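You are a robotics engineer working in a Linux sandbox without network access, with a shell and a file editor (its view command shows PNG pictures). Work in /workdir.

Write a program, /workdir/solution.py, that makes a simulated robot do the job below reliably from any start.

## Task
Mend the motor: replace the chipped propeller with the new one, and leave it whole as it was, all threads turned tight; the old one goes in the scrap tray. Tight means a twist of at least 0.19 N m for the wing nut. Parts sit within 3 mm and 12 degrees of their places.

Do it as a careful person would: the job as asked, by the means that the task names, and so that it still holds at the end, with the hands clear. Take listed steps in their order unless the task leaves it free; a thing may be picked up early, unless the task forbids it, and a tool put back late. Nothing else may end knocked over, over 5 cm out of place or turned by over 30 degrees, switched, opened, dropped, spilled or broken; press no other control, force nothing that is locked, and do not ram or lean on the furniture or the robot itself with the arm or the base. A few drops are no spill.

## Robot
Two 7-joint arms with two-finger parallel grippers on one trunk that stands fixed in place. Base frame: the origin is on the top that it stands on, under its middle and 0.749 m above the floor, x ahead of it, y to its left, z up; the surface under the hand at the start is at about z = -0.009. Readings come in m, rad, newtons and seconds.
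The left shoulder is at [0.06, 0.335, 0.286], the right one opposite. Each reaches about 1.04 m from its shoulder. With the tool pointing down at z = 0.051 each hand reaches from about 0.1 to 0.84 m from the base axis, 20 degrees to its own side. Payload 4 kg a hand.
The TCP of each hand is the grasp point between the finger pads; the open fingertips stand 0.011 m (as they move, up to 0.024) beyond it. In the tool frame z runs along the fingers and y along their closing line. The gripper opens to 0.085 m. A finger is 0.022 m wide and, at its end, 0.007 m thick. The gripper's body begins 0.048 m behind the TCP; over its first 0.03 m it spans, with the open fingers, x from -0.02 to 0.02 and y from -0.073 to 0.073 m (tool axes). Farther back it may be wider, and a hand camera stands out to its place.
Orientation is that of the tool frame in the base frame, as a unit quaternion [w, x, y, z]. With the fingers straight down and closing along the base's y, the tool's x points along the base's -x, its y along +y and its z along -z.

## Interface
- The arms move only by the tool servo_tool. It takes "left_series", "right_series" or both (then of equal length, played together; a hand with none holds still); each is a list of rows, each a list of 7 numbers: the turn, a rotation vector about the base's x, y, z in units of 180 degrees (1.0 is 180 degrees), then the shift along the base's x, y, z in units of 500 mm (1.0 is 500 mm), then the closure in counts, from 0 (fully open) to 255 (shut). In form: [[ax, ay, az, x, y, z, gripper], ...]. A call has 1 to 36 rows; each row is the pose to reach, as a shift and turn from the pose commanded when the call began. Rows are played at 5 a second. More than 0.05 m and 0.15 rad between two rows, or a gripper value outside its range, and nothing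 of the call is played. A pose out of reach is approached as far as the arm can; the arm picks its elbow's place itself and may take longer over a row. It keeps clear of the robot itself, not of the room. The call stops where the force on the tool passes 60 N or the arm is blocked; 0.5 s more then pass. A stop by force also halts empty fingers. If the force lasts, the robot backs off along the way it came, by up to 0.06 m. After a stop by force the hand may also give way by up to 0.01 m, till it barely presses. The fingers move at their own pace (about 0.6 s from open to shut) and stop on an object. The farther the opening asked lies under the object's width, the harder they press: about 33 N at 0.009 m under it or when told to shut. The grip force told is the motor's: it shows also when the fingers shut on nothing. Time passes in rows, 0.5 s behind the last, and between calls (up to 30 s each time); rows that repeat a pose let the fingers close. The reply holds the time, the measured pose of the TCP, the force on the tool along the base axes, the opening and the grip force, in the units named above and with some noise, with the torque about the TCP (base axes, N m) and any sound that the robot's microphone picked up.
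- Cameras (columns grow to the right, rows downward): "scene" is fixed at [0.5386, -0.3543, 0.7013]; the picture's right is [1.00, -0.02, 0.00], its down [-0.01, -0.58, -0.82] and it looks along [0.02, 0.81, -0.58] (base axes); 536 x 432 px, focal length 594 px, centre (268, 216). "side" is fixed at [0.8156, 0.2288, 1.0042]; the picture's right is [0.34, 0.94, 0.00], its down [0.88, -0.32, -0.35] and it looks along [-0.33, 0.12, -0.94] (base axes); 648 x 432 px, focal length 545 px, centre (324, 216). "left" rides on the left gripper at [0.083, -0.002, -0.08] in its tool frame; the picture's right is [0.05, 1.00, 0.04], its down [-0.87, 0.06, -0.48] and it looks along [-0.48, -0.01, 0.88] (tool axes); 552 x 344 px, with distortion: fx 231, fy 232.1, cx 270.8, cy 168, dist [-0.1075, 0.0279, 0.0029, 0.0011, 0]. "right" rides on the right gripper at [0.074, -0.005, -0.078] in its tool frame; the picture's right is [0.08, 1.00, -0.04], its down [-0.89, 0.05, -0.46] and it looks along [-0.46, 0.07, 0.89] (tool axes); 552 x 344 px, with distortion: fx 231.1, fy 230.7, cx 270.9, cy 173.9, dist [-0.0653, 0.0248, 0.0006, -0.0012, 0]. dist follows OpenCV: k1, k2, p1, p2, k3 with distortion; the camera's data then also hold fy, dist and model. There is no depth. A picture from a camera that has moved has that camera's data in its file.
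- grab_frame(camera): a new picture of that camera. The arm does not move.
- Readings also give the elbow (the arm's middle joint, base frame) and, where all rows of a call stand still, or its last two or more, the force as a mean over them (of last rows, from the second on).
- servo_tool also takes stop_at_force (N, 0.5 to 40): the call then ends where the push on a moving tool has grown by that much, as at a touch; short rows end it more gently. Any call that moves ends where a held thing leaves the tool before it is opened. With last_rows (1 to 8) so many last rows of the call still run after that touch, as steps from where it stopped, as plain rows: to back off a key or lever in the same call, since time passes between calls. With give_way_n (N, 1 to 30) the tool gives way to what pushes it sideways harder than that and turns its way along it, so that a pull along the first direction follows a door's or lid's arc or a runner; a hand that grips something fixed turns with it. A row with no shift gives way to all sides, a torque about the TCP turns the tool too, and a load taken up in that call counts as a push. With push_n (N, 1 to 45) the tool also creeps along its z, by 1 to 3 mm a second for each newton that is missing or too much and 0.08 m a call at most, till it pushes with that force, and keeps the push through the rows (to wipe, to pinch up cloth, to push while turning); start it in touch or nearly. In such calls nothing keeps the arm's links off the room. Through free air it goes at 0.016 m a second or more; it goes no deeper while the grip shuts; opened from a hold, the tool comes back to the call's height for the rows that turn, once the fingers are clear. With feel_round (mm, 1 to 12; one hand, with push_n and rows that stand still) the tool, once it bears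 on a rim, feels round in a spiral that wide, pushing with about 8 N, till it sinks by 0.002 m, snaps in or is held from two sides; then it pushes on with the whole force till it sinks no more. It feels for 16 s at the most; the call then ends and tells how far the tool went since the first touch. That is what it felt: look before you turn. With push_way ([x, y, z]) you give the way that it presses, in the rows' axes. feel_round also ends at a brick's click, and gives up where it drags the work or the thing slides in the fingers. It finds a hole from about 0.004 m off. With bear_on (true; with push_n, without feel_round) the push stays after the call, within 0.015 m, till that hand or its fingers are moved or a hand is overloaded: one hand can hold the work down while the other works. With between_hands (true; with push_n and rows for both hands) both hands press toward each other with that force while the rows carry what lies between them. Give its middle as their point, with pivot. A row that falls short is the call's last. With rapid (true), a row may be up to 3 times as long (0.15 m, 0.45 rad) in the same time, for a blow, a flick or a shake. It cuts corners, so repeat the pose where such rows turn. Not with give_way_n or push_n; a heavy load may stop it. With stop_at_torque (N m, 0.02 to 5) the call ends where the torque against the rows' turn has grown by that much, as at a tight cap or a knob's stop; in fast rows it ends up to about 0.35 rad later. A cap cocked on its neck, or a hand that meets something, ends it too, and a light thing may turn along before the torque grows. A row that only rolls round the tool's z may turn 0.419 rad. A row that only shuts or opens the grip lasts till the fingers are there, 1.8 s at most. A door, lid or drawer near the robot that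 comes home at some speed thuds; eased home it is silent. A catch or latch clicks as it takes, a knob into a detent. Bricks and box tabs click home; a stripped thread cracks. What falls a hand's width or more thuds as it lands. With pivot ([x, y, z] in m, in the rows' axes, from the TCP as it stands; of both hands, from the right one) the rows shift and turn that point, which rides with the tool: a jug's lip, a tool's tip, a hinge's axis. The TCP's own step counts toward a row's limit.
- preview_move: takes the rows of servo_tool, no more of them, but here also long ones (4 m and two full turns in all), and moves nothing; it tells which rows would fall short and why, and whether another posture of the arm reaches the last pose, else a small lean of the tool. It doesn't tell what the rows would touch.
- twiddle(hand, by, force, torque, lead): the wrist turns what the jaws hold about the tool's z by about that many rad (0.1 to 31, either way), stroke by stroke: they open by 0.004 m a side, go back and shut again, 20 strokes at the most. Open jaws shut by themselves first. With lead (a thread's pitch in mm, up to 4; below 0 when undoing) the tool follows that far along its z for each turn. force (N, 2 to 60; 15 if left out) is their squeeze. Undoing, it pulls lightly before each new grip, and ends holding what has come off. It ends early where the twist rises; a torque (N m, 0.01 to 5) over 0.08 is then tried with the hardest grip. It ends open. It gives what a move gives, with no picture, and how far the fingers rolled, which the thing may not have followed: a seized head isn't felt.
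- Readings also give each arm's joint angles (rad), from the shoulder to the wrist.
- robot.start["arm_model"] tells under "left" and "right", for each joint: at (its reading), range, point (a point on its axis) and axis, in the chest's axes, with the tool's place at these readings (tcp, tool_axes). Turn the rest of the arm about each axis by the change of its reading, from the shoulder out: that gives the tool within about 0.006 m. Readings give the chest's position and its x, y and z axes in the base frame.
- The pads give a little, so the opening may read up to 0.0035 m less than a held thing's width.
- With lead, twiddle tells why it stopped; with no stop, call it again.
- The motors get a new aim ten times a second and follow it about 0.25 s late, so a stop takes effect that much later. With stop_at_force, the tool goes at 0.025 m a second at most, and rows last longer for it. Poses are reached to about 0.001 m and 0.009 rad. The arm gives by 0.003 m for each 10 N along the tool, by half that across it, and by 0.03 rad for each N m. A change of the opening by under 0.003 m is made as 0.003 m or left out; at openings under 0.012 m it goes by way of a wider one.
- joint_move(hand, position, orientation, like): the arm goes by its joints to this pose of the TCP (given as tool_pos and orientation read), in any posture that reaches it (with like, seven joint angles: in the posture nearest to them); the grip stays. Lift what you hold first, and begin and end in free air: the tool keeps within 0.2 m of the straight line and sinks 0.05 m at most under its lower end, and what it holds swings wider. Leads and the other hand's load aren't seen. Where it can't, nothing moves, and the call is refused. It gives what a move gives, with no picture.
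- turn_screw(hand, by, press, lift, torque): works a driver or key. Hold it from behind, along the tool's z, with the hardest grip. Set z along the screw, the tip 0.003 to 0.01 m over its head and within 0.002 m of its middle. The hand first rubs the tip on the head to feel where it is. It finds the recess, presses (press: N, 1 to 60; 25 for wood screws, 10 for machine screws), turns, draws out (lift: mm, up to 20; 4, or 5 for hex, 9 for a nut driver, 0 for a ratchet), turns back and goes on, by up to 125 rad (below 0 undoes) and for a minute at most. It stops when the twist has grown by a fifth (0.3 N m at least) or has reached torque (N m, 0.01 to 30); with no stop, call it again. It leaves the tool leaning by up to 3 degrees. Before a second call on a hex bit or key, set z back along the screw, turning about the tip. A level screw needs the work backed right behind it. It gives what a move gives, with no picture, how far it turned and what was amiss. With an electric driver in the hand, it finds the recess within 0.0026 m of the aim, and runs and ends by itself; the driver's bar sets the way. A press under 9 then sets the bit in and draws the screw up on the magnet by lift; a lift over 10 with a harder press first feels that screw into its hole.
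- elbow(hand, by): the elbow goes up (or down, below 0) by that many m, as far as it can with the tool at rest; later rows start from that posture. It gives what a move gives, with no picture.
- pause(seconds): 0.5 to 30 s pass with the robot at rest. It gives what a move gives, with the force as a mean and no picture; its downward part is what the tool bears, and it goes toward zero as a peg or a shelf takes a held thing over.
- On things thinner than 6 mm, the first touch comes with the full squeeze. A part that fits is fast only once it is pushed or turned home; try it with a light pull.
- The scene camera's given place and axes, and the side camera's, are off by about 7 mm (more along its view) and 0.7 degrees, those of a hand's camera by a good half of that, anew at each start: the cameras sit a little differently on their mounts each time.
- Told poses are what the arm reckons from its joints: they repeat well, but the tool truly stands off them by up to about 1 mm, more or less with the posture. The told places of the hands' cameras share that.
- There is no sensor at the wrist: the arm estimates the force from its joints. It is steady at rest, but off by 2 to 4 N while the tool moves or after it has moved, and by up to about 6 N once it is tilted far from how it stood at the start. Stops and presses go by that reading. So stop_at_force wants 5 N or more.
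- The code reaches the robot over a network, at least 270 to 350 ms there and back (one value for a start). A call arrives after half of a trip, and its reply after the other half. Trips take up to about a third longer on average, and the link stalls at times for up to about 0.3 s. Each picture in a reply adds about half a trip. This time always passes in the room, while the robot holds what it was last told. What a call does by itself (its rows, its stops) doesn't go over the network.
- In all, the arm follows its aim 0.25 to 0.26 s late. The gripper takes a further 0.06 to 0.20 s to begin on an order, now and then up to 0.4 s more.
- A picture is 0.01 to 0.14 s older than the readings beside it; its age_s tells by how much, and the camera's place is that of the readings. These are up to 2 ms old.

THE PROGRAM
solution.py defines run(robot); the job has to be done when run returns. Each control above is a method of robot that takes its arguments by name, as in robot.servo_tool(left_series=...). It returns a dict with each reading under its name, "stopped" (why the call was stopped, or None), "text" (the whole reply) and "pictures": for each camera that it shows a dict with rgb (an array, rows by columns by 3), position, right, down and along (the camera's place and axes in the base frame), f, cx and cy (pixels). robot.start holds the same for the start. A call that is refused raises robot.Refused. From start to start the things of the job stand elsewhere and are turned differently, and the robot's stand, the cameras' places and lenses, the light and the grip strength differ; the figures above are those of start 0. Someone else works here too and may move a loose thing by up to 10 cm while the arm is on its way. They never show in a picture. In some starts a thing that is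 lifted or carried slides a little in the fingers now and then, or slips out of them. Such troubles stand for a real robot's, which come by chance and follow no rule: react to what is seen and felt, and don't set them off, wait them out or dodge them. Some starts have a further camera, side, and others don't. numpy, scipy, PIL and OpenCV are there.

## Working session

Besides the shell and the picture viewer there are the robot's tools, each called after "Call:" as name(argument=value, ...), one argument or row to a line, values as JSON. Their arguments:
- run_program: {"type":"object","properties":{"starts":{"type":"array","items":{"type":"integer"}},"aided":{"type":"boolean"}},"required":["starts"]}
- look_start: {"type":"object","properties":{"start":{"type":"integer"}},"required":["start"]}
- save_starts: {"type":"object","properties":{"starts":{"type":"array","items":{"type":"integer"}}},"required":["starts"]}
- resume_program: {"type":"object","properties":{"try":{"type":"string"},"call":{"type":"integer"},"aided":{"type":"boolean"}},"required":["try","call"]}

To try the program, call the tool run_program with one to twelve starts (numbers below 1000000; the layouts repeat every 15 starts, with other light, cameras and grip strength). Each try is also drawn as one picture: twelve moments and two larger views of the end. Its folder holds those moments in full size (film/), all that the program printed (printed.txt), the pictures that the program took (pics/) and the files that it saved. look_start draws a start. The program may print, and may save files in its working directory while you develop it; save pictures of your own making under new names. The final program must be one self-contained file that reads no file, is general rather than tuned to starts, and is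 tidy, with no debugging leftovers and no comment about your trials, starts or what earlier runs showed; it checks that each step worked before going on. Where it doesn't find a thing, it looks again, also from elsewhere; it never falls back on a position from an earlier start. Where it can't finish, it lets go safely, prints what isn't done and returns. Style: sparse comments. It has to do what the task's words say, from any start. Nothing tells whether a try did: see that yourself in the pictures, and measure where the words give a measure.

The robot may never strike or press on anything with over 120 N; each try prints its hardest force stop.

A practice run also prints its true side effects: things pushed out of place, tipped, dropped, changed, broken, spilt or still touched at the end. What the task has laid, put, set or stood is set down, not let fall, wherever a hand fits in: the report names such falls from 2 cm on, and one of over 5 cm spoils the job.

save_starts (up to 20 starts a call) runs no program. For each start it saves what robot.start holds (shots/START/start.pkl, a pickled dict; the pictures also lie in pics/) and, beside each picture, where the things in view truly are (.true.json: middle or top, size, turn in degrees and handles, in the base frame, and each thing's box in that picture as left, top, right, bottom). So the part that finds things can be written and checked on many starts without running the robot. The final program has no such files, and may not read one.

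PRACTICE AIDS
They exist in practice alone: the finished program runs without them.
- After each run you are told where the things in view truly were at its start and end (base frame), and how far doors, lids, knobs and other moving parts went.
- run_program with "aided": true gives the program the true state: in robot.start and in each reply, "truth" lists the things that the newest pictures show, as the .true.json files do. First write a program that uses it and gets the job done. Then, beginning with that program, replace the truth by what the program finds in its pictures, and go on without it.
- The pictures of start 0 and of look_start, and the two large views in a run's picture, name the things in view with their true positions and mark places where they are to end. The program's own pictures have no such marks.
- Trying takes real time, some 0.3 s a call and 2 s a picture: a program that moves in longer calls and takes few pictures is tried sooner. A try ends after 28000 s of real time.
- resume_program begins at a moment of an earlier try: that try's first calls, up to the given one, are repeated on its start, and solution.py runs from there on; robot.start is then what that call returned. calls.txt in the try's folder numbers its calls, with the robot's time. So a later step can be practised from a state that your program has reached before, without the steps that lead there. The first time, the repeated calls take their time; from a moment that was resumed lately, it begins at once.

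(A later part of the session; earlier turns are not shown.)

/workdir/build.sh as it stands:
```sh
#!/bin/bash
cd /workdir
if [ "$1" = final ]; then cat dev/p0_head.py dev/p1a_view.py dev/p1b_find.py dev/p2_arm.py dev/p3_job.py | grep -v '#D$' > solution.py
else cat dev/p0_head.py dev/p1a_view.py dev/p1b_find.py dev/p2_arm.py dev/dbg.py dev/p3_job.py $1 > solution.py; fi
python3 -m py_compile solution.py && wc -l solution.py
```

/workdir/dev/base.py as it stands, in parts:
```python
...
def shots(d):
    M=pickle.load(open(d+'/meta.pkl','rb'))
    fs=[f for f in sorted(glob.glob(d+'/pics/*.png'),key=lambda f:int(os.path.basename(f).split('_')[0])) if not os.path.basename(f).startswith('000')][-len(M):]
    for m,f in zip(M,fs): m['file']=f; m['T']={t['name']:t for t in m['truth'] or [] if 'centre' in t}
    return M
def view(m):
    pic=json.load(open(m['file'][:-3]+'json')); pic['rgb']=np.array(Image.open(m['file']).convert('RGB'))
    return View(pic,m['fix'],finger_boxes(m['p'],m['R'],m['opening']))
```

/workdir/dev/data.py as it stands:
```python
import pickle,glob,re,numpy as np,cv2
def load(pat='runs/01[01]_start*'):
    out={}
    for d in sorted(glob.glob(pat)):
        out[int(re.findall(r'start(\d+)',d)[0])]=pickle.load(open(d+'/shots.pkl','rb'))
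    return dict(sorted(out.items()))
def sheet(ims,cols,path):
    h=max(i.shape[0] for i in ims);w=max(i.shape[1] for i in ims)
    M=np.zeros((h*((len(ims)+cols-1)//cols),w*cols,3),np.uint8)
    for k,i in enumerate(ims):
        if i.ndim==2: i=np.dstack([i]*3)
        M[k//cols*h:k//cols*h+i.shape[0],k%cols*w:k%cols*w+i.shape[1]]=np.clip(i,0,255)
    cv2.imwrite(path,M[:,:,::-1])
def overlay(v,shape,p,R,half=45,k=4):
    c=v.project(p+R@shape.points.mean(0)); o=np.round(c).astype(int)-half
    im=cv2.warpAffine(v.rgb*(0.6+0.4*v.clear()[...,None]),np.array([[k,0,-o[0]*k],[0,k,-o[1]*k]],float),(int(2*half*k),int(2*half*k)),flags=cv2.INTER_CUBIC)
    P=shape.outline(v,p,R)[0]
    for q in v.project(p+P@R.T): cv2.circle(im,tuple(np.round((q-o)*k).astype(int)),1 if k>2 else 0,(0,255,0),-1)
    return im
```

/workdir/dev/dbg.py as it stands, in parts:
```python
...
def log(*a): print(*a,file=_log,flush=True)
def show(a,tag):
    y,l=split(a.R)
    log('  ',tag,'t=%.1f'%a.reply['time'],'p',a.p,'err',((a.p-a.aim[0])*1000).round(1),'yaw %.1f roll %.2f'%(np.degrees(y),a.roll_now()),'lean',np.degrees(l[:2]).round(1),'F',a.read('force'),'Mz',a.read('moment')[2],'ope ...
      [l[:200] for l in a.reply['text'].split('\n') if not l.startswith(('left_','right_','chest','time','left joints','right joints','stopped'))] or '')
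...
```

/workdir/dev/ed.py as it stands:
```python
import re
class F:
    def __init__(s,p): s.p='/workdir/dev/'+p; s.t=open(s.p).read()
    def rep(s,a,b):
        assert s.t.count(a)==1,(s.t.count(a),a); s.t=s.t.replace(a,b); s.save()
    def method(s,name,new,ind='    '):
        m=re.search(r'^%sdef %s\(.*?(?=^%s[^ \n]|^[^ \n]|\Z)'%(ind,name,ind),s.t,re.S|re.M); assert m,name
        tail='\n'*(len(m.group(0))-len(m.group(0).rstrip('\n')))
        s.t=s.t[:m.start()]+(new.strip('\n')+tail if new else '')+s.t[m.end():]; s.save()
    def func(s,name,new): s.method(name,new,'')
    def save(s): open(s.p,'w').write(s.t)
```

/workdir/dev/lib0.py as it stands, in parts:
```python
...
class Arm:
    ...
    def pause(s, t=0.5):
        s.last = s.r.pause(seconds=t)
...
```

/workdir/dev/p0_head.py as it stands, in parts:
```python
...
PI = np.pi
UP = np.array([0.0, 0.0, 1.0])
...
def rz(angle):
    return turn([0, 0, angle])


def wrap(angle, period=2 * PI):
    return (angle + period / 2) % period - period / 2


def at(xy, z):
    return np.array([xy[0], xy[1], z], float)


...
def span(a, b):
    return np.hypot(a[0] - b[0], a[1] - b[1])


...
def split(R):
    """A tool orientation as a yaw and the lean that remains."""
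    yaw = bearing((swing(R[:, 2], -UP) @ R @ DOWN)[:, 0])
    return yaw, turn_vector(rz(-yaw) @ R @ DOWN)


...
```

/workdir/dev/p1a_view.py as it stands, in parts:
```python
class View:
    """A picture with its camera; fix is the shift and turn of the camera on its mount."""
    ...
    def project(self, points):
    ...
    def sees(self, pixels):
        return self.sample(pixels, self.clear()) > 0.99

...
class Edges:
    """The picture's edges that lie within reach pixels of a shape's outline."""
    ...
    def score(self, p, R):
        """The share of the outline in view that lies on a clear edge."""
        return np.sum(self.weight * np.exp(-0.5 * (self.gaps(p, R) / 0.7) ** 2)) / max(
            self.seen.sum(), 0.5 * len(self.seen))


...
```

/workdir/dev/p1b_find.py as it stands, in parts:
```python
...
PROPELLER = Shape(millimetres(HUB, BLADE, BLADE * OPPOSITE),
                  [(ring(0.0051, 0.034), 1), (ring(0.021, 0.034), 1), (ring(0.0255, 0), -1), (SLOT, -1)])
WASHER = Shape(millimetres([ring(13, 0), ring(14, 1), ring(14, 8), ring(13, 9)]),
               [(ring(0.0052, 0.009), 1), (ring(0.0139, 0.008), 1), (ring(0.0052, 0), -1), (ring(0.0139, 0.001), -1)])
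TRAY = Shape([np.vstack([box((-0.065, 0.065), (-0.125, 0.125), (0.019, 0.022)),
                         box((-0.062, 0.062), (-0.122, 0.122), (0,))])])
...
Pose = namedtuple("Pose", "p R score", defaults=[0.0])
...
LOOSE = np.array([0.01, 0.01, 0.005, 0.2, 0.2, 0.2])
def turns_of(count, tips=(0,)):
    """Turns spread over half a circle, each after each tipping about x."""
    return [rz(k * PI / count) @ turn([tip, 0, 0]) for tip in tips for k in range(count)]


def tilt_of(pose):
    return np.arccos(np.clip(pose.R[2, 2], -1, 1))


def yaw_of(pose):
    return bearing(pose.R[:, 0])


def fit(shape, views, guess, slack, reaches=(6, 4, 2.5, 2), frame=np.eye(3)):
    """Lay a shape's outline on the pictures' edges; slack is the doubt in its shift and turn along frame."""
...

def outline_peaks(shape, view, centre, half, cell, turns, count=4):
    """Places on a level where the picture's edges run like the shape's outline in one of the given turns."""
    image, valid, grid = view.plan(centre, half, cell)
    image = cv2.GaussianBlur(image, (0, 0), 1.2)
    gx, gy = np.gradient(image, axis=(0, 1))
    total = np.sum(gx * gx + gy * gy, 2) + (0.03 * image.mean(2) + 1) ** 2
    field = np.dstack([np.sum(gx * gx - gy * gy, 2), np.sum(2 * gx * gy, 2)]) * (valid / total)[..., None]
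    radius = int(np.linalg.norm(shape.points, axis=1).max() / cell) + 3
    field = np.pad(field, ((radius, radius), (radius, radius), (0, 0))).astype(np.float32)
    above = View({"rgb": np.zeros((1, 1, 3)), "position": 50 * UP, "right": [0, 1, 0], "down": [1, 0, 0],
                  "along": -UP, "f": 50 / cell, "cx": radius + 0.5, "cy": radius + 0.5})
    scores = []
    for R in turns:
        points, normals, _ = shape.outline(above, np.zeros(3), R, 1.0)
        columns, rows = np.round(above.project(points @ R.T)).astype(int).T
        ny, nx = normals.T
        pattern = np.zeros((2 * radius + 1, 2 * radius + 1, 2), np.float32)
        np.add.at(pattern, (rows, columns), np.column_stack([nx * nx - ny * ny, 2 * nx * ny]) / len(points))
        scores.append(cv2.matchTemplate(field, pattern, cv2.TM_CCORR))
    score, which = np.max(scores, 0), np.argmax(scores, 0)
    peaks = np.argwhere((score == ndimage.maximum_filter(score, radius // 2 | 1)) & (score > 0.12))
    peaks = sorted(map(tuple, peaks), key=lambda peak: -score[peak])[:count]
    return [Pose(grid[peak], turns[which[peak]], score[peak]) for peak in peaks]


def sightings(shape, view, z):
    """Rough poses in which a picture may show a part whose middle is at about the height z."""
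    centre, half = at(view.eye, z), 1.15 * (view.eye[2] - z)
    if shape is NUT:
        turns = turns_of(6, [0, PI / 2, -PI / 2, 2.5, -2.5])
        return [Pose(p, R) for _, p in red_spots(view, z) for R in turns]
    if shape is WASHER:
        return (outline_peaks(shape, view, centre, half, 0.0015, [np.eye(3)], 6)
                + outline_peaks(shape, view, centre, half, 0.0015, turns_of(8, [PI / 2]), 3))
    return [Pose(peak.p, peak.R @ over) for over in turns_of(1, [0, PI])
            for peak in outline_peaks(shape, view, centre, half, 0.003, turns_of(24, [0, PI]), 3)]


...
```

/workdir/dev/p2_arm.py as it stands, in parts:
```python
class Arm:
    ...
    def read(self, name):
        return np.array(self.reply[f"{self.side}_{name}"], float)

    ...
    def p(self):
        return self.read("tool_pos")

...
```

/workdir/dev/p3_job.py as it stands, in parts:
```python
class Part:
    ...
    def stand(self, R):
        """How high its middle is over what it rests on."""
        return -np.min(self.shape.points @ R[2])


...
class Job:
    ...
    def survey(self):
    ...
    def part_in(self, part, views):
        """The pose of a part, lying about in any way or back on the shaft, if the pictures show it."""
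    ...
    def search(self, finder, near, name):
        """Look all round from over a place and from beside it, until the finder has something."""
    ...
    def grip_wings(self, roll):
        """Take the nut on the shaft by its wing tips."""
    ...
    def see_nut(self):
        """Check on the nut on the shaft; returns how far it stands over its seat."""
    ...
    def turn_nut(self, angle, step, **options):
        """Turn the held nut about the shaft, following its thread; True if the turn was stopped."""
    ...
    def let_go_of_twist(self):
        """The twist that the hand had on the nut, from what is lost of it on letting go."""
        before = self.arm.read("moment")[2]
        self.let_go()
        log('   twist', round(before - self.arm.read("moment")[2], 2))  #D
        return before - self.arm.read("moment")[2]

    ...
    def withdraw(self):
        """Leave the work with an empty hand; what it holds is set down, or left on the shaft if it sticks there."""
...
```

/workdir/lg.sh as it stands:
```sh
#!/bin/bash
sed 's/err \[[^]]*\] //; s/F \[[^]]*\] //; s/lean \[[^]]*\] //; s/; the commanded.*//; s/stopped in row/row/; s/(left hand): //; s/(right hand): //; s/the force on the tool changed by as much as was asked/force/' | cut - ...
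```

```bash
cd /workdir; cat > dev/x4.py <<'E'
def run(robot):
    job=Job(robot); job.survey()
    try:
        for k in range(12):
            job.grip_wings(0.5)
            job.turn_nut(-0.06-0.025*k, 0.035)
            job.arm.reply=robot.pause(seconds=0.5); show(job.arm,'pause')
            job.let_go_of_twist()
            job.see_nut()
    except (Failed,Lost,robot.Refused) as e: print('FAILED',e)
    job.withdraw()
E
./build.sh dev/x4.py; sed -n 1,200p runs/027_start221/log.txt | grep -vE "^   (go|closed|turned|height)|^nut" | ./lg.sh | head -40;  grep -c turned runs/027_start221/log.txt
```

```text
1335 solution.py
   JOINTS [ 0.157 -0.04   0.152  1.538  0.005  1.639  2.094] t=4.9 p [0.3598 0.3297 0.4198] yaw 59.8 roll -2.10 Mz 0.08 open 0.0852  
   JOINTS [-0.4   -0.326 -0.073  1.752 -0.026  1.712 -2.032] t=10.9 p [ 0.2311 -0.3756  0.4199] yaw 44.9 roll -2.10 Mz 0.11 open 0.0852  
cal0 wing nut #7 [ 0.2299 -0.3726  0.1244] yaw 96.0 tilt 0.0 score 0.78 ERR [-0.1 -0.6  2.4] yaw 0.0 tilt 0
   touch [ 0.358 -0.096  0.567  2.52   0.084  0.705  0.246] t=52.2 p [ 0.2301 -0.3728  0.1563] yaw -174.3 roll 0.35 Mz 0.1 open 0.0281 row 13 force
cal wing nut #7 [ 0.2299 -0.3726  0.1225] yaw 96.1 tilt 0.0 score 0.79 ERR [-0.1 -0.6  0.5] yaw 0.1 tilt 0
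cal chipped propeller #7 [ 0.2299 -0.3727  0.0858] yaw 95.6 tilt 0.0 score 0.57 ERR [-0.1 -0.7  0.8] yaw -0.4 tilt 0
bench -0.0012243505148537281 fix [-0.0009 -0.0004  0.0053 -0.0091  0.0057  0.0063] slant [0.6 2.2 0. ]
part_in new propeller #7 [ 0.4193 -0.1642  0.0084] yaw 104.1 tilt 170.7 score 0.30 ERR [261.3 -41.2  -6.6] yaw -71.9 tilt 0
part_in new propeller #10 [ 0.4443 -0.2424  0.0111] yaw 93.5 tilt 168.4 score 0.26 ERR [ 286.3 -119.4   -3.9] yaw -82.5 tilt 0
part_in new propeller #13 [ 0.1573 -0.1241  0.0158] yaw 176.5 tilt 0.0 score 0.58 ERR [-0.7 -1.1  0.8] yaw 0.5 tilt 0
cal scrap tray #13 [ 0.2743 -0.5646  0.0098] yaw 87.0 tilt 0.0 score 0.74 ERR [-0.7  0.4  0.8] yaw 0.0 tilt 0
cal new propeller #13 [ 0.1573 -0.1241  0.0158] yaw 176.5 tilt 0.0 score 0.58 ERR [-0.7 -1.1  0.8] yaw 0.5 tilt 0
STATE park_wing nut t=94.4 [ 1.21  -0.637  0.689  2.093  0.384  1.566  1.223]
== take wing nut
   pulled 0.1
   pulled 0.1
   pulled 0.1
   pulled 0.0
   pulled 3.5
== put wing nut
spot [ 0.325 -0.228 -0.001] clear 0.0608276253029822 valid 1.0 0.0
regard wing nut #27 [ 0.3243 -0.228   0.0457] yaw 120.6 tilt 0.4 score 0.86 ERR [ 0.3 -0.   0.7] yaw 0.6 tilt 2
   shift [-0.   0.2 -1.2] turn [-0.1  0.  -0.8] 
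again wing nut #28 [ 0.3242 -0.2281  0.0093] yaw 119.6 tilt 0.0 score 0.76 ERR [ 0.2 -0.1  0.3] yaw -0.4 tilt 0
STATE park_washer t=296.9 [ 0.274  0.131 -0.106  2.183  0.024  0.833  0.113]
== take washer
== put washer
spot [ 0.325 -0.138 -0.001] clear 0.06 valid 1.0 0.0
regard washer #30 [ 0.3244 -0.1378  0.0381] yaw 172.0 tilt 0.1 score 0.68 ERR [-0.6 -0.8  0.1] yaw 0.0 tilt 0
   shift [ 0.1 -0.2  0.2] turn [ 0.8 -0.   7.7] 
again washer #31 [ 0.3248 -0.138   0.0033] yaw -175.3 tilt 0.0 score 0.81 ERR [-0.2 -1.   0.3] yaw 5.7 tilt 0
STATE scrap_chipped propeller t=326.7 [ 0.417  0.304 -0.328  1.976  0.176  0.984  0.335]
== take chipped propeller
   WORKED t=345.0 p [ 0.2308 -0.3752  0.1333] yaw 110.4 roll -0.95 Mz 0.01 open 0.0503  
== put chipped propeller
tray scrap tray #32 [ 0.2746 -0.5655  0.0098] yaw 86.9 tilt 0.0 score 0.52 ERR [-0.4 -0.5  0.8] yaw -0.1 tilt 0
regard chipped propeller #33 [ 0.2739 -0.5652  0.0538] yaw 177.0 tilt 0.2 score 0.64 ERR [-0.1 -0.2  0.8] yaw -0.0 tilt 0
   shift [-0.1  0.4  0.3] turn [-0.   0.  -0.1] 
again chipped propeller #34 [ 0.2732 -0.5647  0.0158] yaw 176.9 tilt 0.0 score 0.68 ERR [-0.8 -0.7 -3.2] yaw -0.1 tilt 0
STATE mount_new propeller t=364.7 [-0.442  0.312  0.246  1.981  0.154  1.028  0.798]
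29
```

Call:
run_program(
  starts=[0,3,5],
  aided=true,
)

```text
start 0: the program ran to its end; ended at 176 s after 99 calls; force stops 0; side effects: none; picture: runs/028_start0/film.png
truly, at the start (base frame, m): new propeller middle [0.381, 0.322, 0.008], turned -70.0 degrees; zinc anode washer middle [0.505, 0.412, 0.099], turned 46.0 degrees; wing nut middle [0.505, 0.412, 0.114], turned 46.0 degrees; chipped propeller middle [0.505, 0.412, 0.078], turned 46.0 degrees; scrap tray top [0.649, 0.559, -0.006], turned 54.0 degrees; leaflet middle [0.399, 0.677, 0.123], turned 47.0 degrees; yellow plug middle [0.092, 0.183, -0.002], turned 9.0 degrees
truly, at the end (base frame, m): new propeller middle [0.381, 0.322, 0.008], turned -70.0 degrees; zinc anode washer middle [0.505, 0.412, 0.099], turned 46.0 degrees; wing nut middle [0.505, 0.412, 0.114], turned 46.0 degrees; chipped propeller middle [0.505, 0.412, 0.078], turned 46.0 degrees; scrap tray top [0.649, 0.559, -0.006], turned 54.0 degrees; leaflet middle [0.399, 0.677, 0.123], turned 47.0 degrees; scrap tray middle [0.649, 0.559, 0.002], turned 54.0 degrees

start 3: the program ran to its end; ended at 170 s after 99 calls; force stops 0; side effects: none; picture: runs/028_start3/film.png
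truly, at the start (base frame, m): new propeller middle [0.281, 0.29, 0.011], turned -41.0 degrees; zinc anode washer middle [0.5, 0.37, 0.103], turned 44.0 degrees; wing nut middle [0.5, 0.37, 0.118], turned 44.0 degrees; chipped propeller middle [0.5, 0.37, 0.081], turned 44.0 degrees; scrap tray top [0.621, 0.512, -0.002], turned 33.0 degrees; leaflet middle [0.36, 0.656, 0.127], turned 31.0 degrees; scrap tray middle [0.621, 0.512, 0.005], turned 33.0 degrees
truly, at the end (base frame, m): new propeller middle [0.281, 0.29, 0.011], turned -41.0 degrees; zinc anode washer middle [0.5, 0.37, 0.103], turned 44.0 degrees; wing nut middle [0.5, 0.37, 0.118], turned 44.0 degrees; chipped propeller middle [0.5, 0.37, 0.081], turned 44.0 degrees; scrap tray top [0.621, 0.512, -0.002], turned 33.0 degrees; scrap tray middle [0.621, 0.512, 0.005], turned 33.0 degrees; leaflet middle [0.36, 0.656, 0.127], turned 31.0 degrees

start 5: the program ran to its end; ended at 195 s after 105 calls; force stops 0; side effects: none; picture: runs/028_start5/film.png
truly, at the start (base frame, m): new propeller middle [0.423, 0.225, 0.012], turned -171.0 degrees; zinc anode washer middle [0.467, 0.446, 0.104], turned 52.0 degrees; wing nut middle [0.467, 0.446, 0.119], turned 52.0 degrees; chipped propeller middle [0.467, 0.446, 0.082], turned 52.0 degrees; scrap tray top [0.595, 0.594, -0.001], turned 60.0 degrees; leaflet middle [0.231, 0.627, 0.128], turned 38.0 degrees; scrap tray middle [0.595, 0.594, 0.006], turned 60.0 degrees
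truly, at the end (base frame, m): new propeller middle [0.423, 0.225, 0.012], turned -171.0 degrees; zinc anode washer middle [0.467, 0.446, 0.104], turned 52.0 degrees; wing nut middle [0.467, 0.446, 0.119], turned 52.0 degrees; chipped propeller middle [0.467, 0.446, 0.082], turned 52.0 degrees; scrap tray top [0.595, 0.594, -0.001], turned 60.0 degrees; scrap tray middle [0.595, 0.594, 0.006], turned 60.0 degrees; leaflet middle [0.231, 0.627, 0.128], turned 38.0 degrees
```

```bash
cd /workdir; for s in 0 3 5; do grep -h twist runs/028_start$s/log.txt | awk '{printf "%s ",$2}'; echo; done; grep -hE "pause|twist" runs/028_start5/log.txt | ./lg.sh | tail -8; echo; grep -E "turned|twist|^nut" runs/023_start107/log.txt | tail -16 | ./lg.sh;  grep -E "turned|twist|^nut" runs/023_start102/log.txt | tail -9 | ./lg.sh;  grep -E "turned|twist|^nut" runs/027_start113/log.txt | tail -16 | ./lg.sh
```

```text
0.56 0.63 0.62 0.43 0.45 0.4 0.35 0.3 0.34 0.25 0.23 0.18 
0.61 0.58 0.68 0.5 0.46 0.45 0.35 0.39 0.23 0.28 0.17 0.21 
0.52 0.71 0.66 0.41 0.36 0.38 0.32 0.26 0.15 0.27 0.1 0.09 
   pause t=157.5 p [0.4674 0.4464 0.1357] yaw 128.0 roll -1.19 Mz 0.3 open 0.0439  
   twist 0.15
   pause t=167.7 p [0.467  0.4468 0.136 ] yaw 126.0 roll -1.23 Mz 0.18 open 0.0439  
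   twist 0.27
   pause t=177.9 p [0.4668 0.4466 0.1364] yaw 124.2 roll -1.25 Mz 0.12 open 0.0436  
   twist 0.1
   pause t=188.1 p [0.467  0.4466 0.1361] yaw 122.6 roll -1.28 Mz 0.16 open 0.0436  
   twist 0.09

   turned t=455.2 p [0.4671 0.4623 0.1343] yaw 108.1 roll -1.57 Mz 0.03 open 0.0439  
   twist -0.07
nut wing nut #50 [0.4672 0.4617 0.1168] yaw 18.3 tilt 0.0 score 0.83 ERR [ 0.2 -0.3  0.8] yaw 0.3 tilt 0
   turned t=472.1 p [0.4672 0.4619 0.1342] yaw 107.8 roll -1.57 Mz 0.02 open 0.0439  
   twist 0.05
nut wing nut #51 [0.4671 0.4617 0.1159] yaw 17.2 tilt 0.0 score 0.81 ERR [ 0.1 -0.3 -0.1] yaw 0.2 tilt 0
   turned t=488.3 p [0.4666 0.4618 0.1332] yaw 174.3 roll -0.41 Mz -0.16 open 0.0439 row 22 the torque grew by the amount asked
   turned t=489.9 p [0.4666 0.4619 0.1332] yaw 169.3 roll -0.51 Mz 0.29 open 0.0439  
   twist 0.23
nut wing nut #52 [0.467  0.4616 0.1154] yaw 79.6 tilt 0.0 score 0.84 ERR [-0.  -0.4  0.4] yaw -0.4 tilt 0
   turned t=496.5 p [0.4673 0.4619 0.132 ] yaw 164.7 roll -0.59 Mz 0.33 open 0.0439  
   twist 0.3
nut wing nut #53 [0.4672 0.4618 0.1154] yaw 74.0 tilt 0.0 score 0.83 ERR [ 0.2 -0.2  0.4] yaw -1.0 tilt 0
   turned t=503.2 p [0.4673 0.4618 0.1322] yaw 159.3 roll -0.69 Mz 0.35 open 0.0439  
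   twist 0.39
nut wing nut #54 [0.4671 0.4618 0.1151] yaw 69.0 tilt 0.0 score 0.82 ERR [ 0.1 -0.2  0.1] yaw 0.0 tilt 0
   twist 0.07
nut wing nut #51 [0.4296 0.4157 0.1193] yaw 13.2 tilt 0.0 score 0.82 ERR [ 0.6 -0.3  0.3] yaw 0.2 tilt 0
   turned t=476.5 p [0.4298 0.4159 0.1364] yaw 103.1 roll -1.57 Mz 0.0 open 0.0439  
   twist 0.02
nut wing nut #52 [0.4299 0.4156 0.1189] yaw 12.8 tilt 0.0 score 0.75 ERR [ 0.9 -0.4  0.9] yaw -0.2 tilt 0
   turned t=491.7 p [0.4294 0.4162 0.1353] yaw 153.8 roll -0.69 Mz -0.32 open 0.0439 row 24 the torque grew by the amount asked
   turned t=493.3 p [0.4294 0.4162 0.1353] yaw 149.5 roll -0.79 Mz 0.29 open 0.0439  
   twist 0.4
nut wing nut #53 [0.4298 0.4159 0.118 ] yaw 59.8 tilt 0.0 score 0.72 ERR [ 0.8 -0.1  0. ] yaw -0.2 tilt 0
   twist 0.11
nut wing nut #55 [0.4989 0.415  0.1167] yaw 132.5 tilt 0.0 score 0.82 ERR [-0.1  0.   0.7] yaw -0.5 tilt 0
   turned t=519.3 p [0.4987 0.4151 0.1332] yaw 147.0 roll -0.77 Mz 0.15 open 0.044 row 15 the torque grew by the amount asked
   turned t=520.9 p [0.4987 0.4151 0.1332] yaw 142.2 roll -0.87 Mz 0.5 open 0.044  
   twist 0.29
nut wing nut #56 [0.4988 0.415  0.1162] yaw 52.9 tilt 0.0 score 0.75 ERR [-0.2  0.   1.2] yaw -0.1 tilt 0
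   turned t=527.6 p [0.4987 0.4151 0.1332] yaw 138.3 roll -0.94 Mz 0.39 open 0.044  
   twist 0.29
nut wing nut #57 [0.499  0.4149 0.1164] yaw 48.1 tilt 0.0 score 0.76 ERR [-0.  -0.1  1.4] yaw 0.1 tilt 0
   turned t=534.4 p [0.4987 0.4151 0.1332] yaw 133.3 roll -1.02 Mz 0.48 open 0.044  
   twist 0.15
nut wing nut #58 [0.4987 0.4147 0.1158] yaw 42.6 tilt 0.0 score 0.75 ERR [-0.3 -0.3  0.8] yaw -0.4 tilt 0
   turned t=543.6 p [0.4986 0.4149 0.1333] yaw -48.6 roll 2.10 Mz -0.27 open 0.0443 row 2 the torque grew by the amount asked
   turned t=545.3 p [0.4985 0.4151 0.1333] yaw -52.6 roll 2.00 Mz 0.83 open 0.0443  
   twist 0.8
nut wing nut #59 [0.4987 0.4152 0.1161] yaw -137.7 tilt 0.0 score 0.80 ERR [-0.3  0.2  1.1] yaw 0.3 tilt 0
```

```bash
cd /workdir; python3 - <<'E'
import glob,re,numpy as np
from collections import defaultdict
T=defaultdict(list);Fa=defaultdict(list)
for f in sorted(glob.glob('runs/0[12]*/log.txt')):
    if int(f[5:8])<18 or '023_start111' in f: continue
    for l in open(f):
        m=re.match(r'part_in (.*?) #(\d+) \[([^\]]*)\] yaw \S+ tilt (\S+) score (\S+) ?(?:ERR \[([^\]]*)\])?',l)
        if m:
            name,sc=m.group(1),float(m.group(5))
            e=np.linalg.norm([float(x) for x in m.group(6).split()]) if m.group(6) else 999
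            (T if e<10 else Fa)[name].append((sc,f[5:-8],m.group(2),m.group(4),m.group(3).split()[2]))
for n in set(T)|set(Fa):
    print(n,'TRUE',len(T[n]),sorted(T[n])[:6]); print('   FALSE',len(Fa[n]),sorted(Fa[n])[::-1][:8])
E
```

```text
washer TRUE 7 [(0.69, '027_start111', '21', '0.0', '0.1072'), (0.76, '019_start43', '57', '0.0', '-0.004'), (0.8, '019_start43', '31', '0.0', '-0.004'), (0.8, '027_start29', '40', '0.0', '-0.0019'), (0.81, '019_start43', '36', '0.0', '-0.004'), (0.82, '018_start38', '24', '0.0', '-0.0033')]
   FALSE 1 [(0.51, '027_start111', '21', '104.2', '0.0118')]
wing nut TRUE 7 [(0.64, '018_start11', '38', '91.8', '0.009'), (0.66, '018_start11', '32', '89.8', '0.0092'), (0.71, '018_start11', '26', '87.3', '0.0104'), (0.74, '018_start43', '22', '0.0', '0.0018'), (0.76, '019_start43', '22', '0.0', '0.002'), (0.81, '018_start12', '18', '0.0', '0.0055')]
   FALSE 1 [(0.15, '018_start11', '26', '0.0', '0.1233')]
new propeller TRUE 56 [(0.17, '018_start44', '13', '174.4', '0.0094'), (0.47, '027_start111', '7', '0.0', '0.0167'), (0.49, '018_start35', '7', '0.0', '0.0121'), (0.51, '018_start34', '7', '0.0', '0.0099'), (0.51, '019_start11', '7', '0.0', '0.0155'), (0.51, '019_start38', '7', '0.0', '0.0088')]
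   FALSE 14 [(0.69, '021_start5', '21', '180.0', '0.0124'), (0.35, '019_start26', '16', '171.1', '0.0113'), (0.3, '027_start221', '7', '170.7', '0.0084'), (0.28, '019_start26', '7', '5.1', '0.0139'), (0.28, '019_start26', '13', '3.9', '0.0153'), (0.26, '027_start221', '10', '168.4', '0.0111'), (0.26, '023_start104', '16', '173.1', '0.0048'), (0.26, '018_start44', '16', '4.0', '0.003')]
chipped propeller TRUE 1 [(0.6, '019_start40', '28', '0.0', '0.0781')]
   FALSE 1 [(0.18, '019_start40', '28', '176.4', '0.0153')]
```

```bash
cd /workdir; cat dev/base.py; grep -h part_in runs/023_start104/log.txt runs/018_start44/log.txt runs/027_start29/log.txt runs/019_start26/log.txt| cut -c1-150; cat mont.py; ls runs/023_start104/pics | head -8; nproc
```

```text
import os; os.environ['OMP_NUM_THREADS']='1'; os.environ['OPENBLAS_NUM_THREADS']='1'
import sys,json,time; sys.path.insert(0,'dev')
from data import *
for _f in ['p0_head','p1a_view','p1b_find','p2_arm']: exec(compile(open(f'dev/{_f}.py').read(),f'dev/{_f}.py','exec'))
np.set_printoptions(suppress=True,linewidth=200)
from PIL import Image
def shots(d):
    M=pickle.load(open(d+'/meta.pkl','rb'))
    fs=[f for f in sorted(glob.glob(d+'/pics/*.png'),key=lambda f:int(os.path.basename(f).split('_')[0])) if not os.path.basename(f).startswith('000')][-len(M):]
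    for m,f in zip(M,fs): m['file']=f; m['T']={t['name']:t for t in m['truth'] or [] if 'centre' in t}
    return M
def view(m):
    pic=json.load(open(m['file'][:-3]+'json')); pic['rgb']=np.array(Image.open(m['file']).convert('RGB'))
    return View(pic,m['fix'],finger_boxes(m['p'],m['R'],m['opening']))
part_in new propeller #7 [0.5237 0.4556 0.0121] yaw 148.4 tilt 172.7 score 0.22 ERR [218.7 216.6   2.1] yaw -1.6 tilt 0
part_in new propeller #10 [0.5452 0.4421 0.0087] yaw 136.7 tilt 4.2 score 0.19 ERR [240.2 203.1  -1.3] yaw -13.3 tilt 0
part_in new propeller #13 [0.5469 0.4406 0.0052] yaw 136.4 tilt 4.0 score 0.21 ERR [241.9 201.6  -4.8] yaw -13.6 tilt 0
part_in new propeller #16 [0.4131 0.6208 0.0048] yaw 0.6 tilt 173.1 score 0.26 ERR [108.1 381.8  -5.2] yaw 30.6 tilt 0
part_in new propeller #19 [0.3064 0.2387 0.0101] yaw 150.6 tilt 0.0 score 0.54 ERR [ 1.4 -0.3  0.1] yaw 0.6 tilt 0
part_in new propeller #7 [0.2896 0.2297 0.0063] yaw 138.5 tilt 4.7 score 0.17 ERR [-15.4  -9.3  -3.7] yaw -11.5 tilt 0
part_in new propeller #10 [0.5446 0.4419 0.012 ] yaw 137.4 tilt 5.2 score 0.18 ERR [239.6 202.9   2. ] yaw -12.6 tilt 0
part_in new propeller #13 [0.2995 0.2318 0.0094] yaw 137.9 tilt 174.4 score 0.17 ERR [-5.5 -7.2 -0.6] yaw -12.1 tilt 0
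part_in new propeller #16 [0.5299 0.4618 0.003 ] yaw 136.4 tilt 4.0 score 0.26 ERR [224.9 222.8  -7. ] yaw -13.6 tilt 0
part_in new propeller #19 [0.3051 0.2387 0.0104] yaw 150.5 tilt 0.0 score 0.73 ERR [ 0.1 -0.3  0.4] yaw 0.5 tilt 0
part_in new propeller #7 [0.3046 0.2379 0.0106] yaw 150.4 tilt 0.0 score 0.54 ERR [-0.4 -1.1  0.6] yaw 0.4 tilt 0
part_in washer #40 [ 0.6132  0.2593 -0.0019] yaw -17.8 tilt 0.0 score 0.80 ERR [-0.8 -0.7  1.1] yaw -31.8 tilt 0
part_in new propeller #7 [ 0.2525 -0.4149  0.0139] yaw 8.4 tilt 5.1 score 0.28 ERR [  94.5 -291.9   -1.1] yaw 12.4 tilt 0
part_in new propeller #10 [ 0.2585 -0.4144  0.0119] yaw 7.3 tilt 3.5 score 0.24 ERR [ 100.5 -291.4   -3.1] yaw 11.3 tilt 0
part_in new propeller #13 [ 0.255  -0.4147  0.0153] yaw 7.1 tilt 3.9 score 0.28 ERR [  97.  -291.7    0.3] yaw 11.1 tilt 0
part_in new propeller #16 [ 0.438  -0.2157  0.0113] yaw 91.2 tilt 171.1 score 0.35 ERR [280.  -92.7  -3.7] yaw -84.8 tilt 0
part_in new propeller #19 [ 0.1567 -0.1231  0.016 ] yaw 176.2 tilt 0.0 score 0.81 ERR [-1.3 -0.1  1. ] yaw 0.2 tilt 0
import sys
from PIL import Image
out=sys.argv[1]; cols=int(sys.argv[2]); sc=float(sys.argv[3]); fs=sys.argv[4:]
crop=None
if fs[0].startswith('crop='): crop=tuple(map(int,fs[0][5:].split(','))); fs=fs[1:]
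ims=[Image.open(f).convert('RGB') for f in fs]
if crop: ims=[i.crop(crop) for i in ims]
ims=[i.resize((int(i.width*sc),int(i.height*sc)),Image.BICUBIC) for i in ims]
w=max(i.width for i in ims);h=max(i.height for i in ims)
M=Image.new('RGB',(cols*w,h*((len(ims)+cols-1)//cols)))
for i,im in enumerate(ims): M.paste(im,((i%cols)*w,(i//cols)*h))
M.save(out)
000_left.json
000_left.png
000_right.json
000_right.png
000_scene.json
000_scene.png
000_side.json
000_side.png
2
```

```bash
cd /workdir; python3 - <<'E'
exec(open('dev/base.py').read())
M=shots('runs/023_start104'); N=shots('runs/018_start44')
os.system('python3 mont.py v/m.png 3 0.9 '+' '.join([m['file'] for m in M[:3]]+[m['file'] for m in N[:3]]))
E
```

```text
(no output)
```

View /workdir/v/m.png

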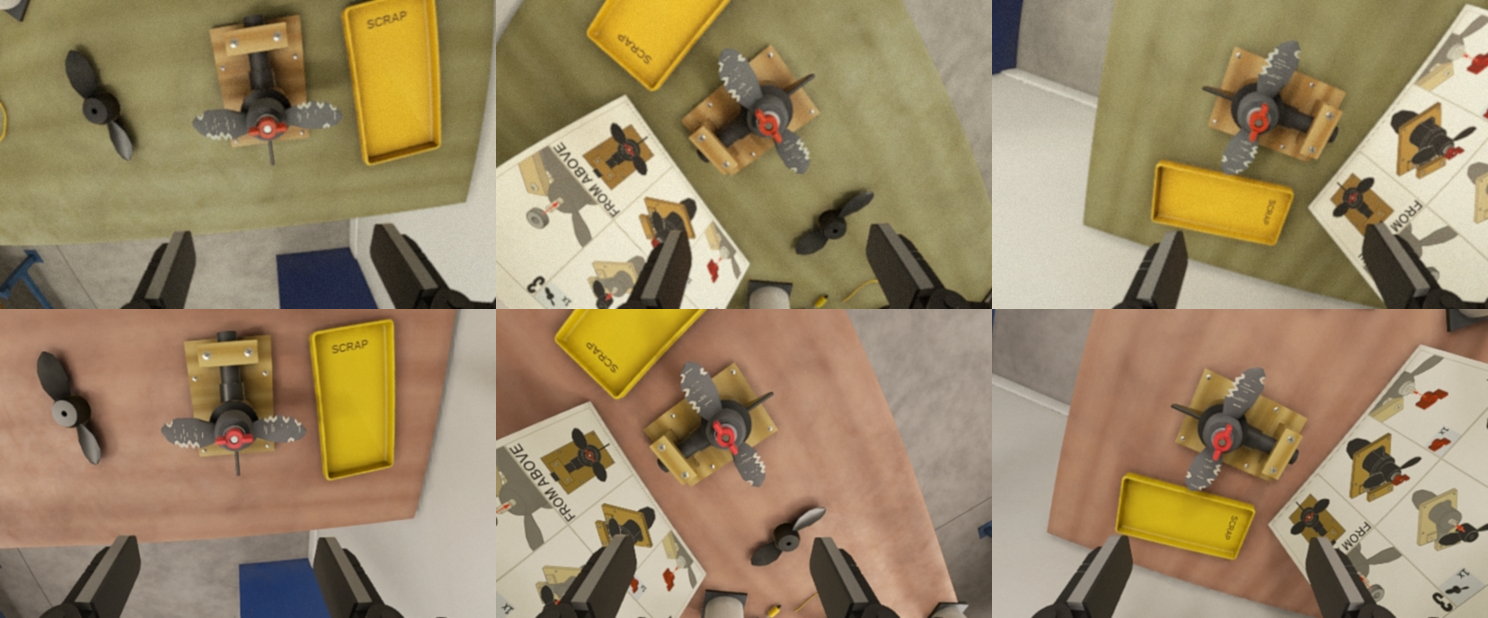

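```bash
cd /workdir; python3 - <<'E'
exec(open('dev/base.py').read())
for d in ['023_start104','018_start44','027_start29']:
    M=shots('runs/'+d); V=[]
    for m in M[:3]: m['fix']=M[9]['fix']; V.append(view(m))
    z=M[9]['bench']+0.02
    t=M[0]['T']['new propeller']; print(d,t['centre'],t['yaw'])
    for v in V[:2]:
        for g in sightings(PROPELLER,v,z):
            if span(g.p,t['centre'])<0.04:
                f=fit(PROPELLER,V,g,LOOSE,(6,3))
                print('  ',((g.p-t['centre'])*1e3).round(),np.degrees(yaw_of(g)).round(),np.degrees(tilt_of(g)).round(),'->',((f.p-t['centre'])*1e3).round(),np.degrees(yaw_of(f)).round(),round(f.score,2))
        print([ (g.p[:2].round(3),round(float(g.score),2)) for g in outline_peaks(PROPELLER,v,at(v.eye,z),0.44,0.003,turns_of(24,[0,PI]),5)])
    print([round(fit(PROPELLER,[v],Pose(np.array(t['centre']),rz(np.radians(t['yaw']))),LOOSE).score,2) for v in V])
E
```

```text
023_start104 [0.305, 0.239, 0.01] 150.0
   [ -3. -10.   3.] 142.0 0.0 -> [-3. -6.  5.] 142.0 0.16
   [ -3. -10.   3.] 142.0 180.0 -> [-3. -5.  4.] 138.0 0.12
[(array([0.302, 0.229]), 0.57), (array([0.368, 0.214]), 0.35), (array([0.527, 0.454]), 0.33), (array([0.788, 0.502]), 0.32), (array([0.419, 0.436]), 0.31)]
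   [-9. -9.  3.] 135.0 0.0 -> [-12.  -8.  -2.] 136.0 0.16
   [-9. -9.  3.] 135.0 180.0 -> [-11. -11.  -1.] 136.0 0.16
[(array([0.296, 0.23 ]), 0.5), (array([0.245, 0.446]), 0.4), (array([0.506, 0.389]), 0.39), (array([0.548, 0.44 ]), 0.37), (array([0.5  , 0.434]), 0.37)]
[np.float64(0.76), np.float64(0.7), np.float64(0.0)]
018_start44 [0.305, 0.239, 0.01] 150.0
   [ -5. -10.   3.] 142.0 0.0 -> [-7. -8.  1.] 141.0 0.14
   [ -5. -10.   3.] 142.0 180.0 -> [-7. -8. -2.] 137.0 0.14
[(array([0.3  , 0.229]), 0.53), (array([0.369, 0.205]), 0.37), (array([0.672, 0.622]), 0.32), (array([0.543, 0.514]), 0.32), (array([0.783, 0.499]), 0.31)]
   [-10.  -6.   3.] 142.0 0.0 -> [-13.  -8.  -2.] 141.0 0.16
   [-10.  -6.   3.] 142.0 180.0 -> [-12.  -7.  -5.] 132.0 0.13
[(array([0.295, 0.233]), 0.56), (array([0.241, 0.449]), 0.37), (array([0.373, 0.209]), 0.37), (array([0.355, 0.722]), 0.37), (array([0.325, 0.701]), 0.35)]
[np.float64(0.75), np.float64(0.8), np.float64(0.0)]
027_start29 [0.305, 0.239, 0.01] 150.0
   [ 2. -2.  4.] 150.0 0.0 -> [-1. -1.  0.] 150.0 0.53
   [ 2. -2.  4.] 150.0 180.0 -> [ 1. -0. -1.] 151.0 0.21
[(array([0.307, 0.237]), 0.59), (array([0.367, 0.207]), 0.37), (array([0.781, 0.501]), 0.34), (array([0.532, 0.375]), 0.31), (array([0.523, 0.456]), 0.31)]
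   [-9. -8.  4.] 142.0 0.0 -> [-11.  -7.   1.] 141.0 0.17
   [-9. -8.  4.] 142.0 180.0 -> [-11.  -7.   0.] 138.0 0.15
[(array([0.296, 0.231]), 0.51), (array([0.239, 0.447]), 0.37), (array([0.509, 0.393]), 0.37), (array([0.359, 0.717]), 0.36), (array([0.548, 0.438]), 0.36)]
[np.float64(0.85), np.float64(0.79), np.float64(0.0)]
```

```bash
cd /workdir; cat > dev/t_peak.py <<'E'
exec(open('dev/base.py').read())
from multiprocessing import Pool
src=open('dev/p1b_find.py').read()
src=src[src.index('def outline_peaks'):src.index('def sightings')]
VAR={}
for n in (1,3,5,7):
    exec(src.replace('np.sum(gx * gx + gy * gy, 2) +','ndimage.maximum_filter(np.sum(gx * gx + gy * gy, 2),%d) +'%n).replace('0.12','0.05')); VAR[n]=outline_peaks
def one(d):
    M=shots(d); out=[]
    if len(M)<10: return out
    b=M[9]['bench']
    for i,m in enumerate(M):
        if m['p'][2]<b+0.21 or m['opening']<0.08 or 3<=i<8: continue
        m['fix']=M[9]['fix']; v=view(m)
        for name,shape,cell,turns,z in (('new propeller',PROPELLER,0.003,turns_of(24,[0,PI]),0.02),('zinc anode washer',WASHER,0.0015,[np.eye(3)],0.0075),('scrap tray',TRAY,0.004,turns_of(45),0.02)):
            t=m['T'].get(name)
            if not t or t['centre'][2]>b+0.03 or (shape is not WASHER and i>2): continue
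            if v.sees(v.project(t['centre']+shape.points@rz(np.radians(t['yaw'])).T)).mean()<0.9: continue
            r=[]
            for n,fn in VAR.items():
                pk=fn(shape,v,at(v.eye,b+z),1.15*(v.eye[2]-b-z),cell,turns,8)
                k=[k for k,g in enumerate(pk) if span(g.p,t['centre'])<0.025]
                r.append((k[0],span(pk[k[0]].p,t['centre'])*1e3,abs(np.degrees(wrap(yaw_of(pk[k[0]])-np.radians(t['yaw']),PI))),pk[k[0]].score) if k else (9,25,20,0))
            out.append((name,r))
    return out
ds=[d for d in sorted(glob.glob('runs/01[89]_*')+glob.glob('runs/02[37]_*')) if '023_start111' not in d]
R=sum(Pool(2).map(one,ds),[])
for name in ('new propeller','zinc anode washer','scrap tray'):
    a=np.array([r for n,r in R if n==name]); print(name,len(a))
    for j,n in enumerate(VAR): print('  ',n,'rank0 %.2f rank<3 %.2f'%((a[:,j,0]==0).mean(),(a[:,j,0]<3).mean()),'dist',np.percentile(a[:,j,1],[50,90,100]).round(1),'yaw',np.percentile(a[:,j,2],[50,90,100]).round(1),'score',np.percentile(a[:,j,3],[0,10,50]).round(2))
E
time python3 dev/t_peak.py
```

```text
new propeller 76
   1 rank0 0.99 rank<3 0.99 dist [ 7.9 12.5 25. ] yaw [ 3.8 11.  20. ] score [0.   0.51 0.56]
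   3 rank0 1.00 rank<3 1.00 dist [10.2 12.7 20. ] yaw [ 7.5 11.5 15. ] score [0.31 0.34 0.37]
   5 rank0 1.00 rank<3 1.00 dist [10.3 12.9 20. ] yaw [ 7.5 11.5 15. ] score [0.29 0.31 0.34]
   7 rank0 1.00 rank<3 1.00 dist [10.1 14.3 21.6] yaw [ 7.  11.5 24.5] score [0.26 0.29 0.31]
zinc anode washer 25
   1 rank0 0.96 rank<3 0.96 dist [ 0.9  2.  25. ] yaw [18. 25. 27.] score [0.   0.86 0.94]
   3 rank0 0.96 rank<3 0.96 dist [ 0.9  1.8 25. ] yaw [18. 25. 27.] score [0.   0.72 0.79]
   5 rank0 0.96 rank<3 0.96 dist [ 0.8  1.8 25. ] yaw [18. 25. 27.] score [0.   0.67 0.76]
   7 rank0 0.96 rank<3 0.96 dist [ 0.9  2.  25. ] yaw [18. 25. 27.] score [0.   0.56 0.73]
scrap tray 45
   1 rank0 1.00 rank<3 1.00 dist [2.8 4.4 5.5] yaw [1. 2. 2.] score [0.66 0.73 0.77]
   3 rank0 1.00 rank<3 1.00 dist [2.6 4.1 5.5] yaw [1. 2. 2.] score [0.48 0.57 0.61]
   5 rank0 1.00 rank<3 1.00 dist [2.6 4.1 5.5] yaw [1. 2. 2.] score [0.44 0.52 0.57]
   7 rank0 1.00 rank<3 1.00 dist [2.6 4.1 5.5] yaw [1. 2. 2.] score [0.4  0.49 0.54]
real	1m14.988s
user	2m23.183s
sys	0m2.649s
```

```bash
cd /workdir/dev; cat > _e.py <<'E'
from ed import F
f=F('p1b_find.py')
f.rep('''    above = View({"rgb": np.zeros((1, 1, 3)), "position": 50 * UP, "right": [0, 1, 0], "down": [1, 0, 0],
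                  "along": -UP, "f": 50 / cell, "cx": radius + 0.5, "cy": radius + 0.5})
''','''    far = 200 * (view.eye - centre)
    cy, cx = radius + 0.5 + far[:2] / cell
    above = View({"rgb": np.zeros((1, 1, 3)), "position": far, "right": [0, 1, 0], "down": [1, 0, 0],
                  "along": -UP, "f": far[2] / cell, "cx": cx, "cy": cy})
''')
f.rep('''    return [Pose(peak.p, peak.R @ over) for over in turns_of(1, [0, PI])
            for peak in outline_peaks(shape, view, centre, half, 0.003, turns_of(24, [0, PI]), 3)]
''','''    return [pose for peak in outline_peaks(shape, view, centre, half, 0.003, turns_of(24, [0, PI]), 3)
            for face in (0, PI) for pose in outline_peaks(shape, view, peak.p, 0.12, 0.003, turns_of(36, [face]), 1)]
''')
E
python3 _e.py; cd ..; cat > dev/t_part.py <<'E'
exec(open('dev/base.py').read())
import re
from multiprocessing import Pool
exec(compile(''.join(l for l in open('dev/p3_job.py') if not l.rstrip().endswith('#D')),'p3','exec'))
class Rb: start=pickle.load(open('shots/0/start.pkl','rb'))
def one(d):
    M=shots(d); out=[]
    if len(M)<10: return out
    ev=sorted({(m.group(1),int(m.group(2))) for m in re.finditer(r'^part_in (.*?) #(\d+)',open(d+'/log.txt').read(),re.M)},key=lambda e:e[1])
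    for name,i in ev:
        ms=M[:3] if i==7 else M[i-2:i+1]
        for m in ms: m['fix']=M[-1]['fix']
        V=[view(m) for m in ms]; T={}
        for m in ms: T.update(m['T'])
        job=Job(Rb); job.bench=M[-1]['bench']; job.shaft=M[-1]['shaft']
        for p in (job.old,job.new):
            if p.name!=name: p.pose=Pose(np.array(T.get(p.name,{'centre':[9,9,9]})['centre']),np.eye(3))
        part={p.name:p for p in(job.nut,job.washer,job.old,job.new)}[name]
        got=[]; ar=job.at_rest; job.at_rest=lambda a,b:(got.append(b),ar(a,b))[1]
        t0=time.process_time(); r=job.part_in(part,V); t0=time.process_time()-t0
        g=got[0]; t=T.get({'washer':'zinc anode washer'}.get(name,name))
        e=np.linalg.norm(g.p-t['centre'])*1e3 if t else 999
        out.append((name,e<5,round(g.score,2),d[5:],i,bool(r),[round(Edges(v,part.shape,g.p,g.R,2).score(g.p,g.R),2) for v in V],round((g.p[2]-job.bench-part.stand(g.R))*1e3,1),round(t0,1)))
    return out
ds=[d for d in sorted(glob.glob('runs/01[89]_*')+glob.glob('runs/02[37]_*')) if '023_start111' not in d]
R=sum(Pool(2).map(one,ds),[])
for name in {r[0] for r in R}:
    for ok in (True,False):
        a=sorted((r for r in R if r[:2]==(name,ok)),reverse=not ok); print(name,ok,len(a))
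        for r in a[:5]: print('    ',*r[2:6],np.array(r[6]),*r[7:])
E
time python3 dev/t_part.py
```

```text
chipped propeller True 0
chipped propeller False 1
     0.19 019_start40 28 False [0.   0.37 0.19] 5.2 2.8
washer True 6
     0.76 019_start43 57 True [0.71 0.68 0.66] -1.9 1.5
     0.8 019_start43 31 True [0.7  0.69 0.71] -1.4 1.5
     0.8 027_start29 40 True [0.68 0.65 0.69] -2.4 1.6
     0.81 019_start43 36 True [0.63 0.69 0.67] -0.1 1.5
     0.82 018_start38 24 True [0.65 0.62 0.63] -0.8 1.6
washer False 1
     0.51 027_start111 21 False [0.66 0.59 0.29] -2.4 1.4
new propeller True 52
     0.45 023_start104 10 True [0.77 0.58 0.  ] -1.7 3.2
     0.45 023_start104 16 True [0.69 0.67 0.  ] -1.6 3.6
     0.46 023_start104 13 True [0.   0.64 0.74] -0.9 3.5
     0.47 023_start104 7 True [0.75 0.65 0.  ] -1.5 3.5
     0.49 018_start35 7 True [0.7  0.76 0.  ] -1.3 3.5
new propeller False 3
     0.47 027_start111 7 True [0.75 0.66 0.  ] -4.9 3.3
     0.35 019_start26 16 False [0.41 0.35 0.28] 2.8 3.7
     0.26 018_start44 16 False [0.27 0.29 0.21] -1.2 3.5
wing nut True 7
     0.64 018_start11 38 True [0.66 0.65 0.62] -0.8 4.0
     0.66 018_start11 32 True [0.64 0.67 0.66] -0.5 4.2
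     0.71 018_start11 26 True [0.65 0.78 0.68] 0.3 4.2
     0.74 018_start43 22 True [0.72 0.72 0.77] -1.2 6.3
     0.76 019_start43 22 True [0.71 0.78 0.79] -0.7 3.0
wing nut False 0
real	1m57.954s
user	3m49.285s
sys	0m2.042s
```

```bash
cd /workdir; grep -h "part_in washer" runs/027_start111/log.txt; python3 - <<'E'
exec(open('dev/base.py').read())
import re
M=shots('runs/027_start111')[19:22]
p=np.array([float(x) for x in re.search(r'part_in washer #21 \[([^\]]*)',open('runs/027_start111/log.txt').read()).group(1).split()])
ims=[]
for m in M:
    v=view(m); im=np.array(Image.open(m['file']).convert('RGB')); cv2.circle(im,tuple(v.project(p).astype(int).tolist()),20,(255,0,255),1); ims.append(im)
Image.fromarray(np.hstack(ims)).save('v/m.png')
E
```

```text
part_in washer #21 [ 0.1001 -0.7592  0.0118] yaw 89.9 tilt 104.2 score 0.51 ERR [-108.9 -158.2  -96.2] yaw -5.1 tilt 0
part_in washer #21 [ 0.2084 -0.601   0.1072] yaw -179.2 tilt 0.0 score 0.69 ERR [-0.6  0.  -0.8] yaw 85.8 tilt 0
```

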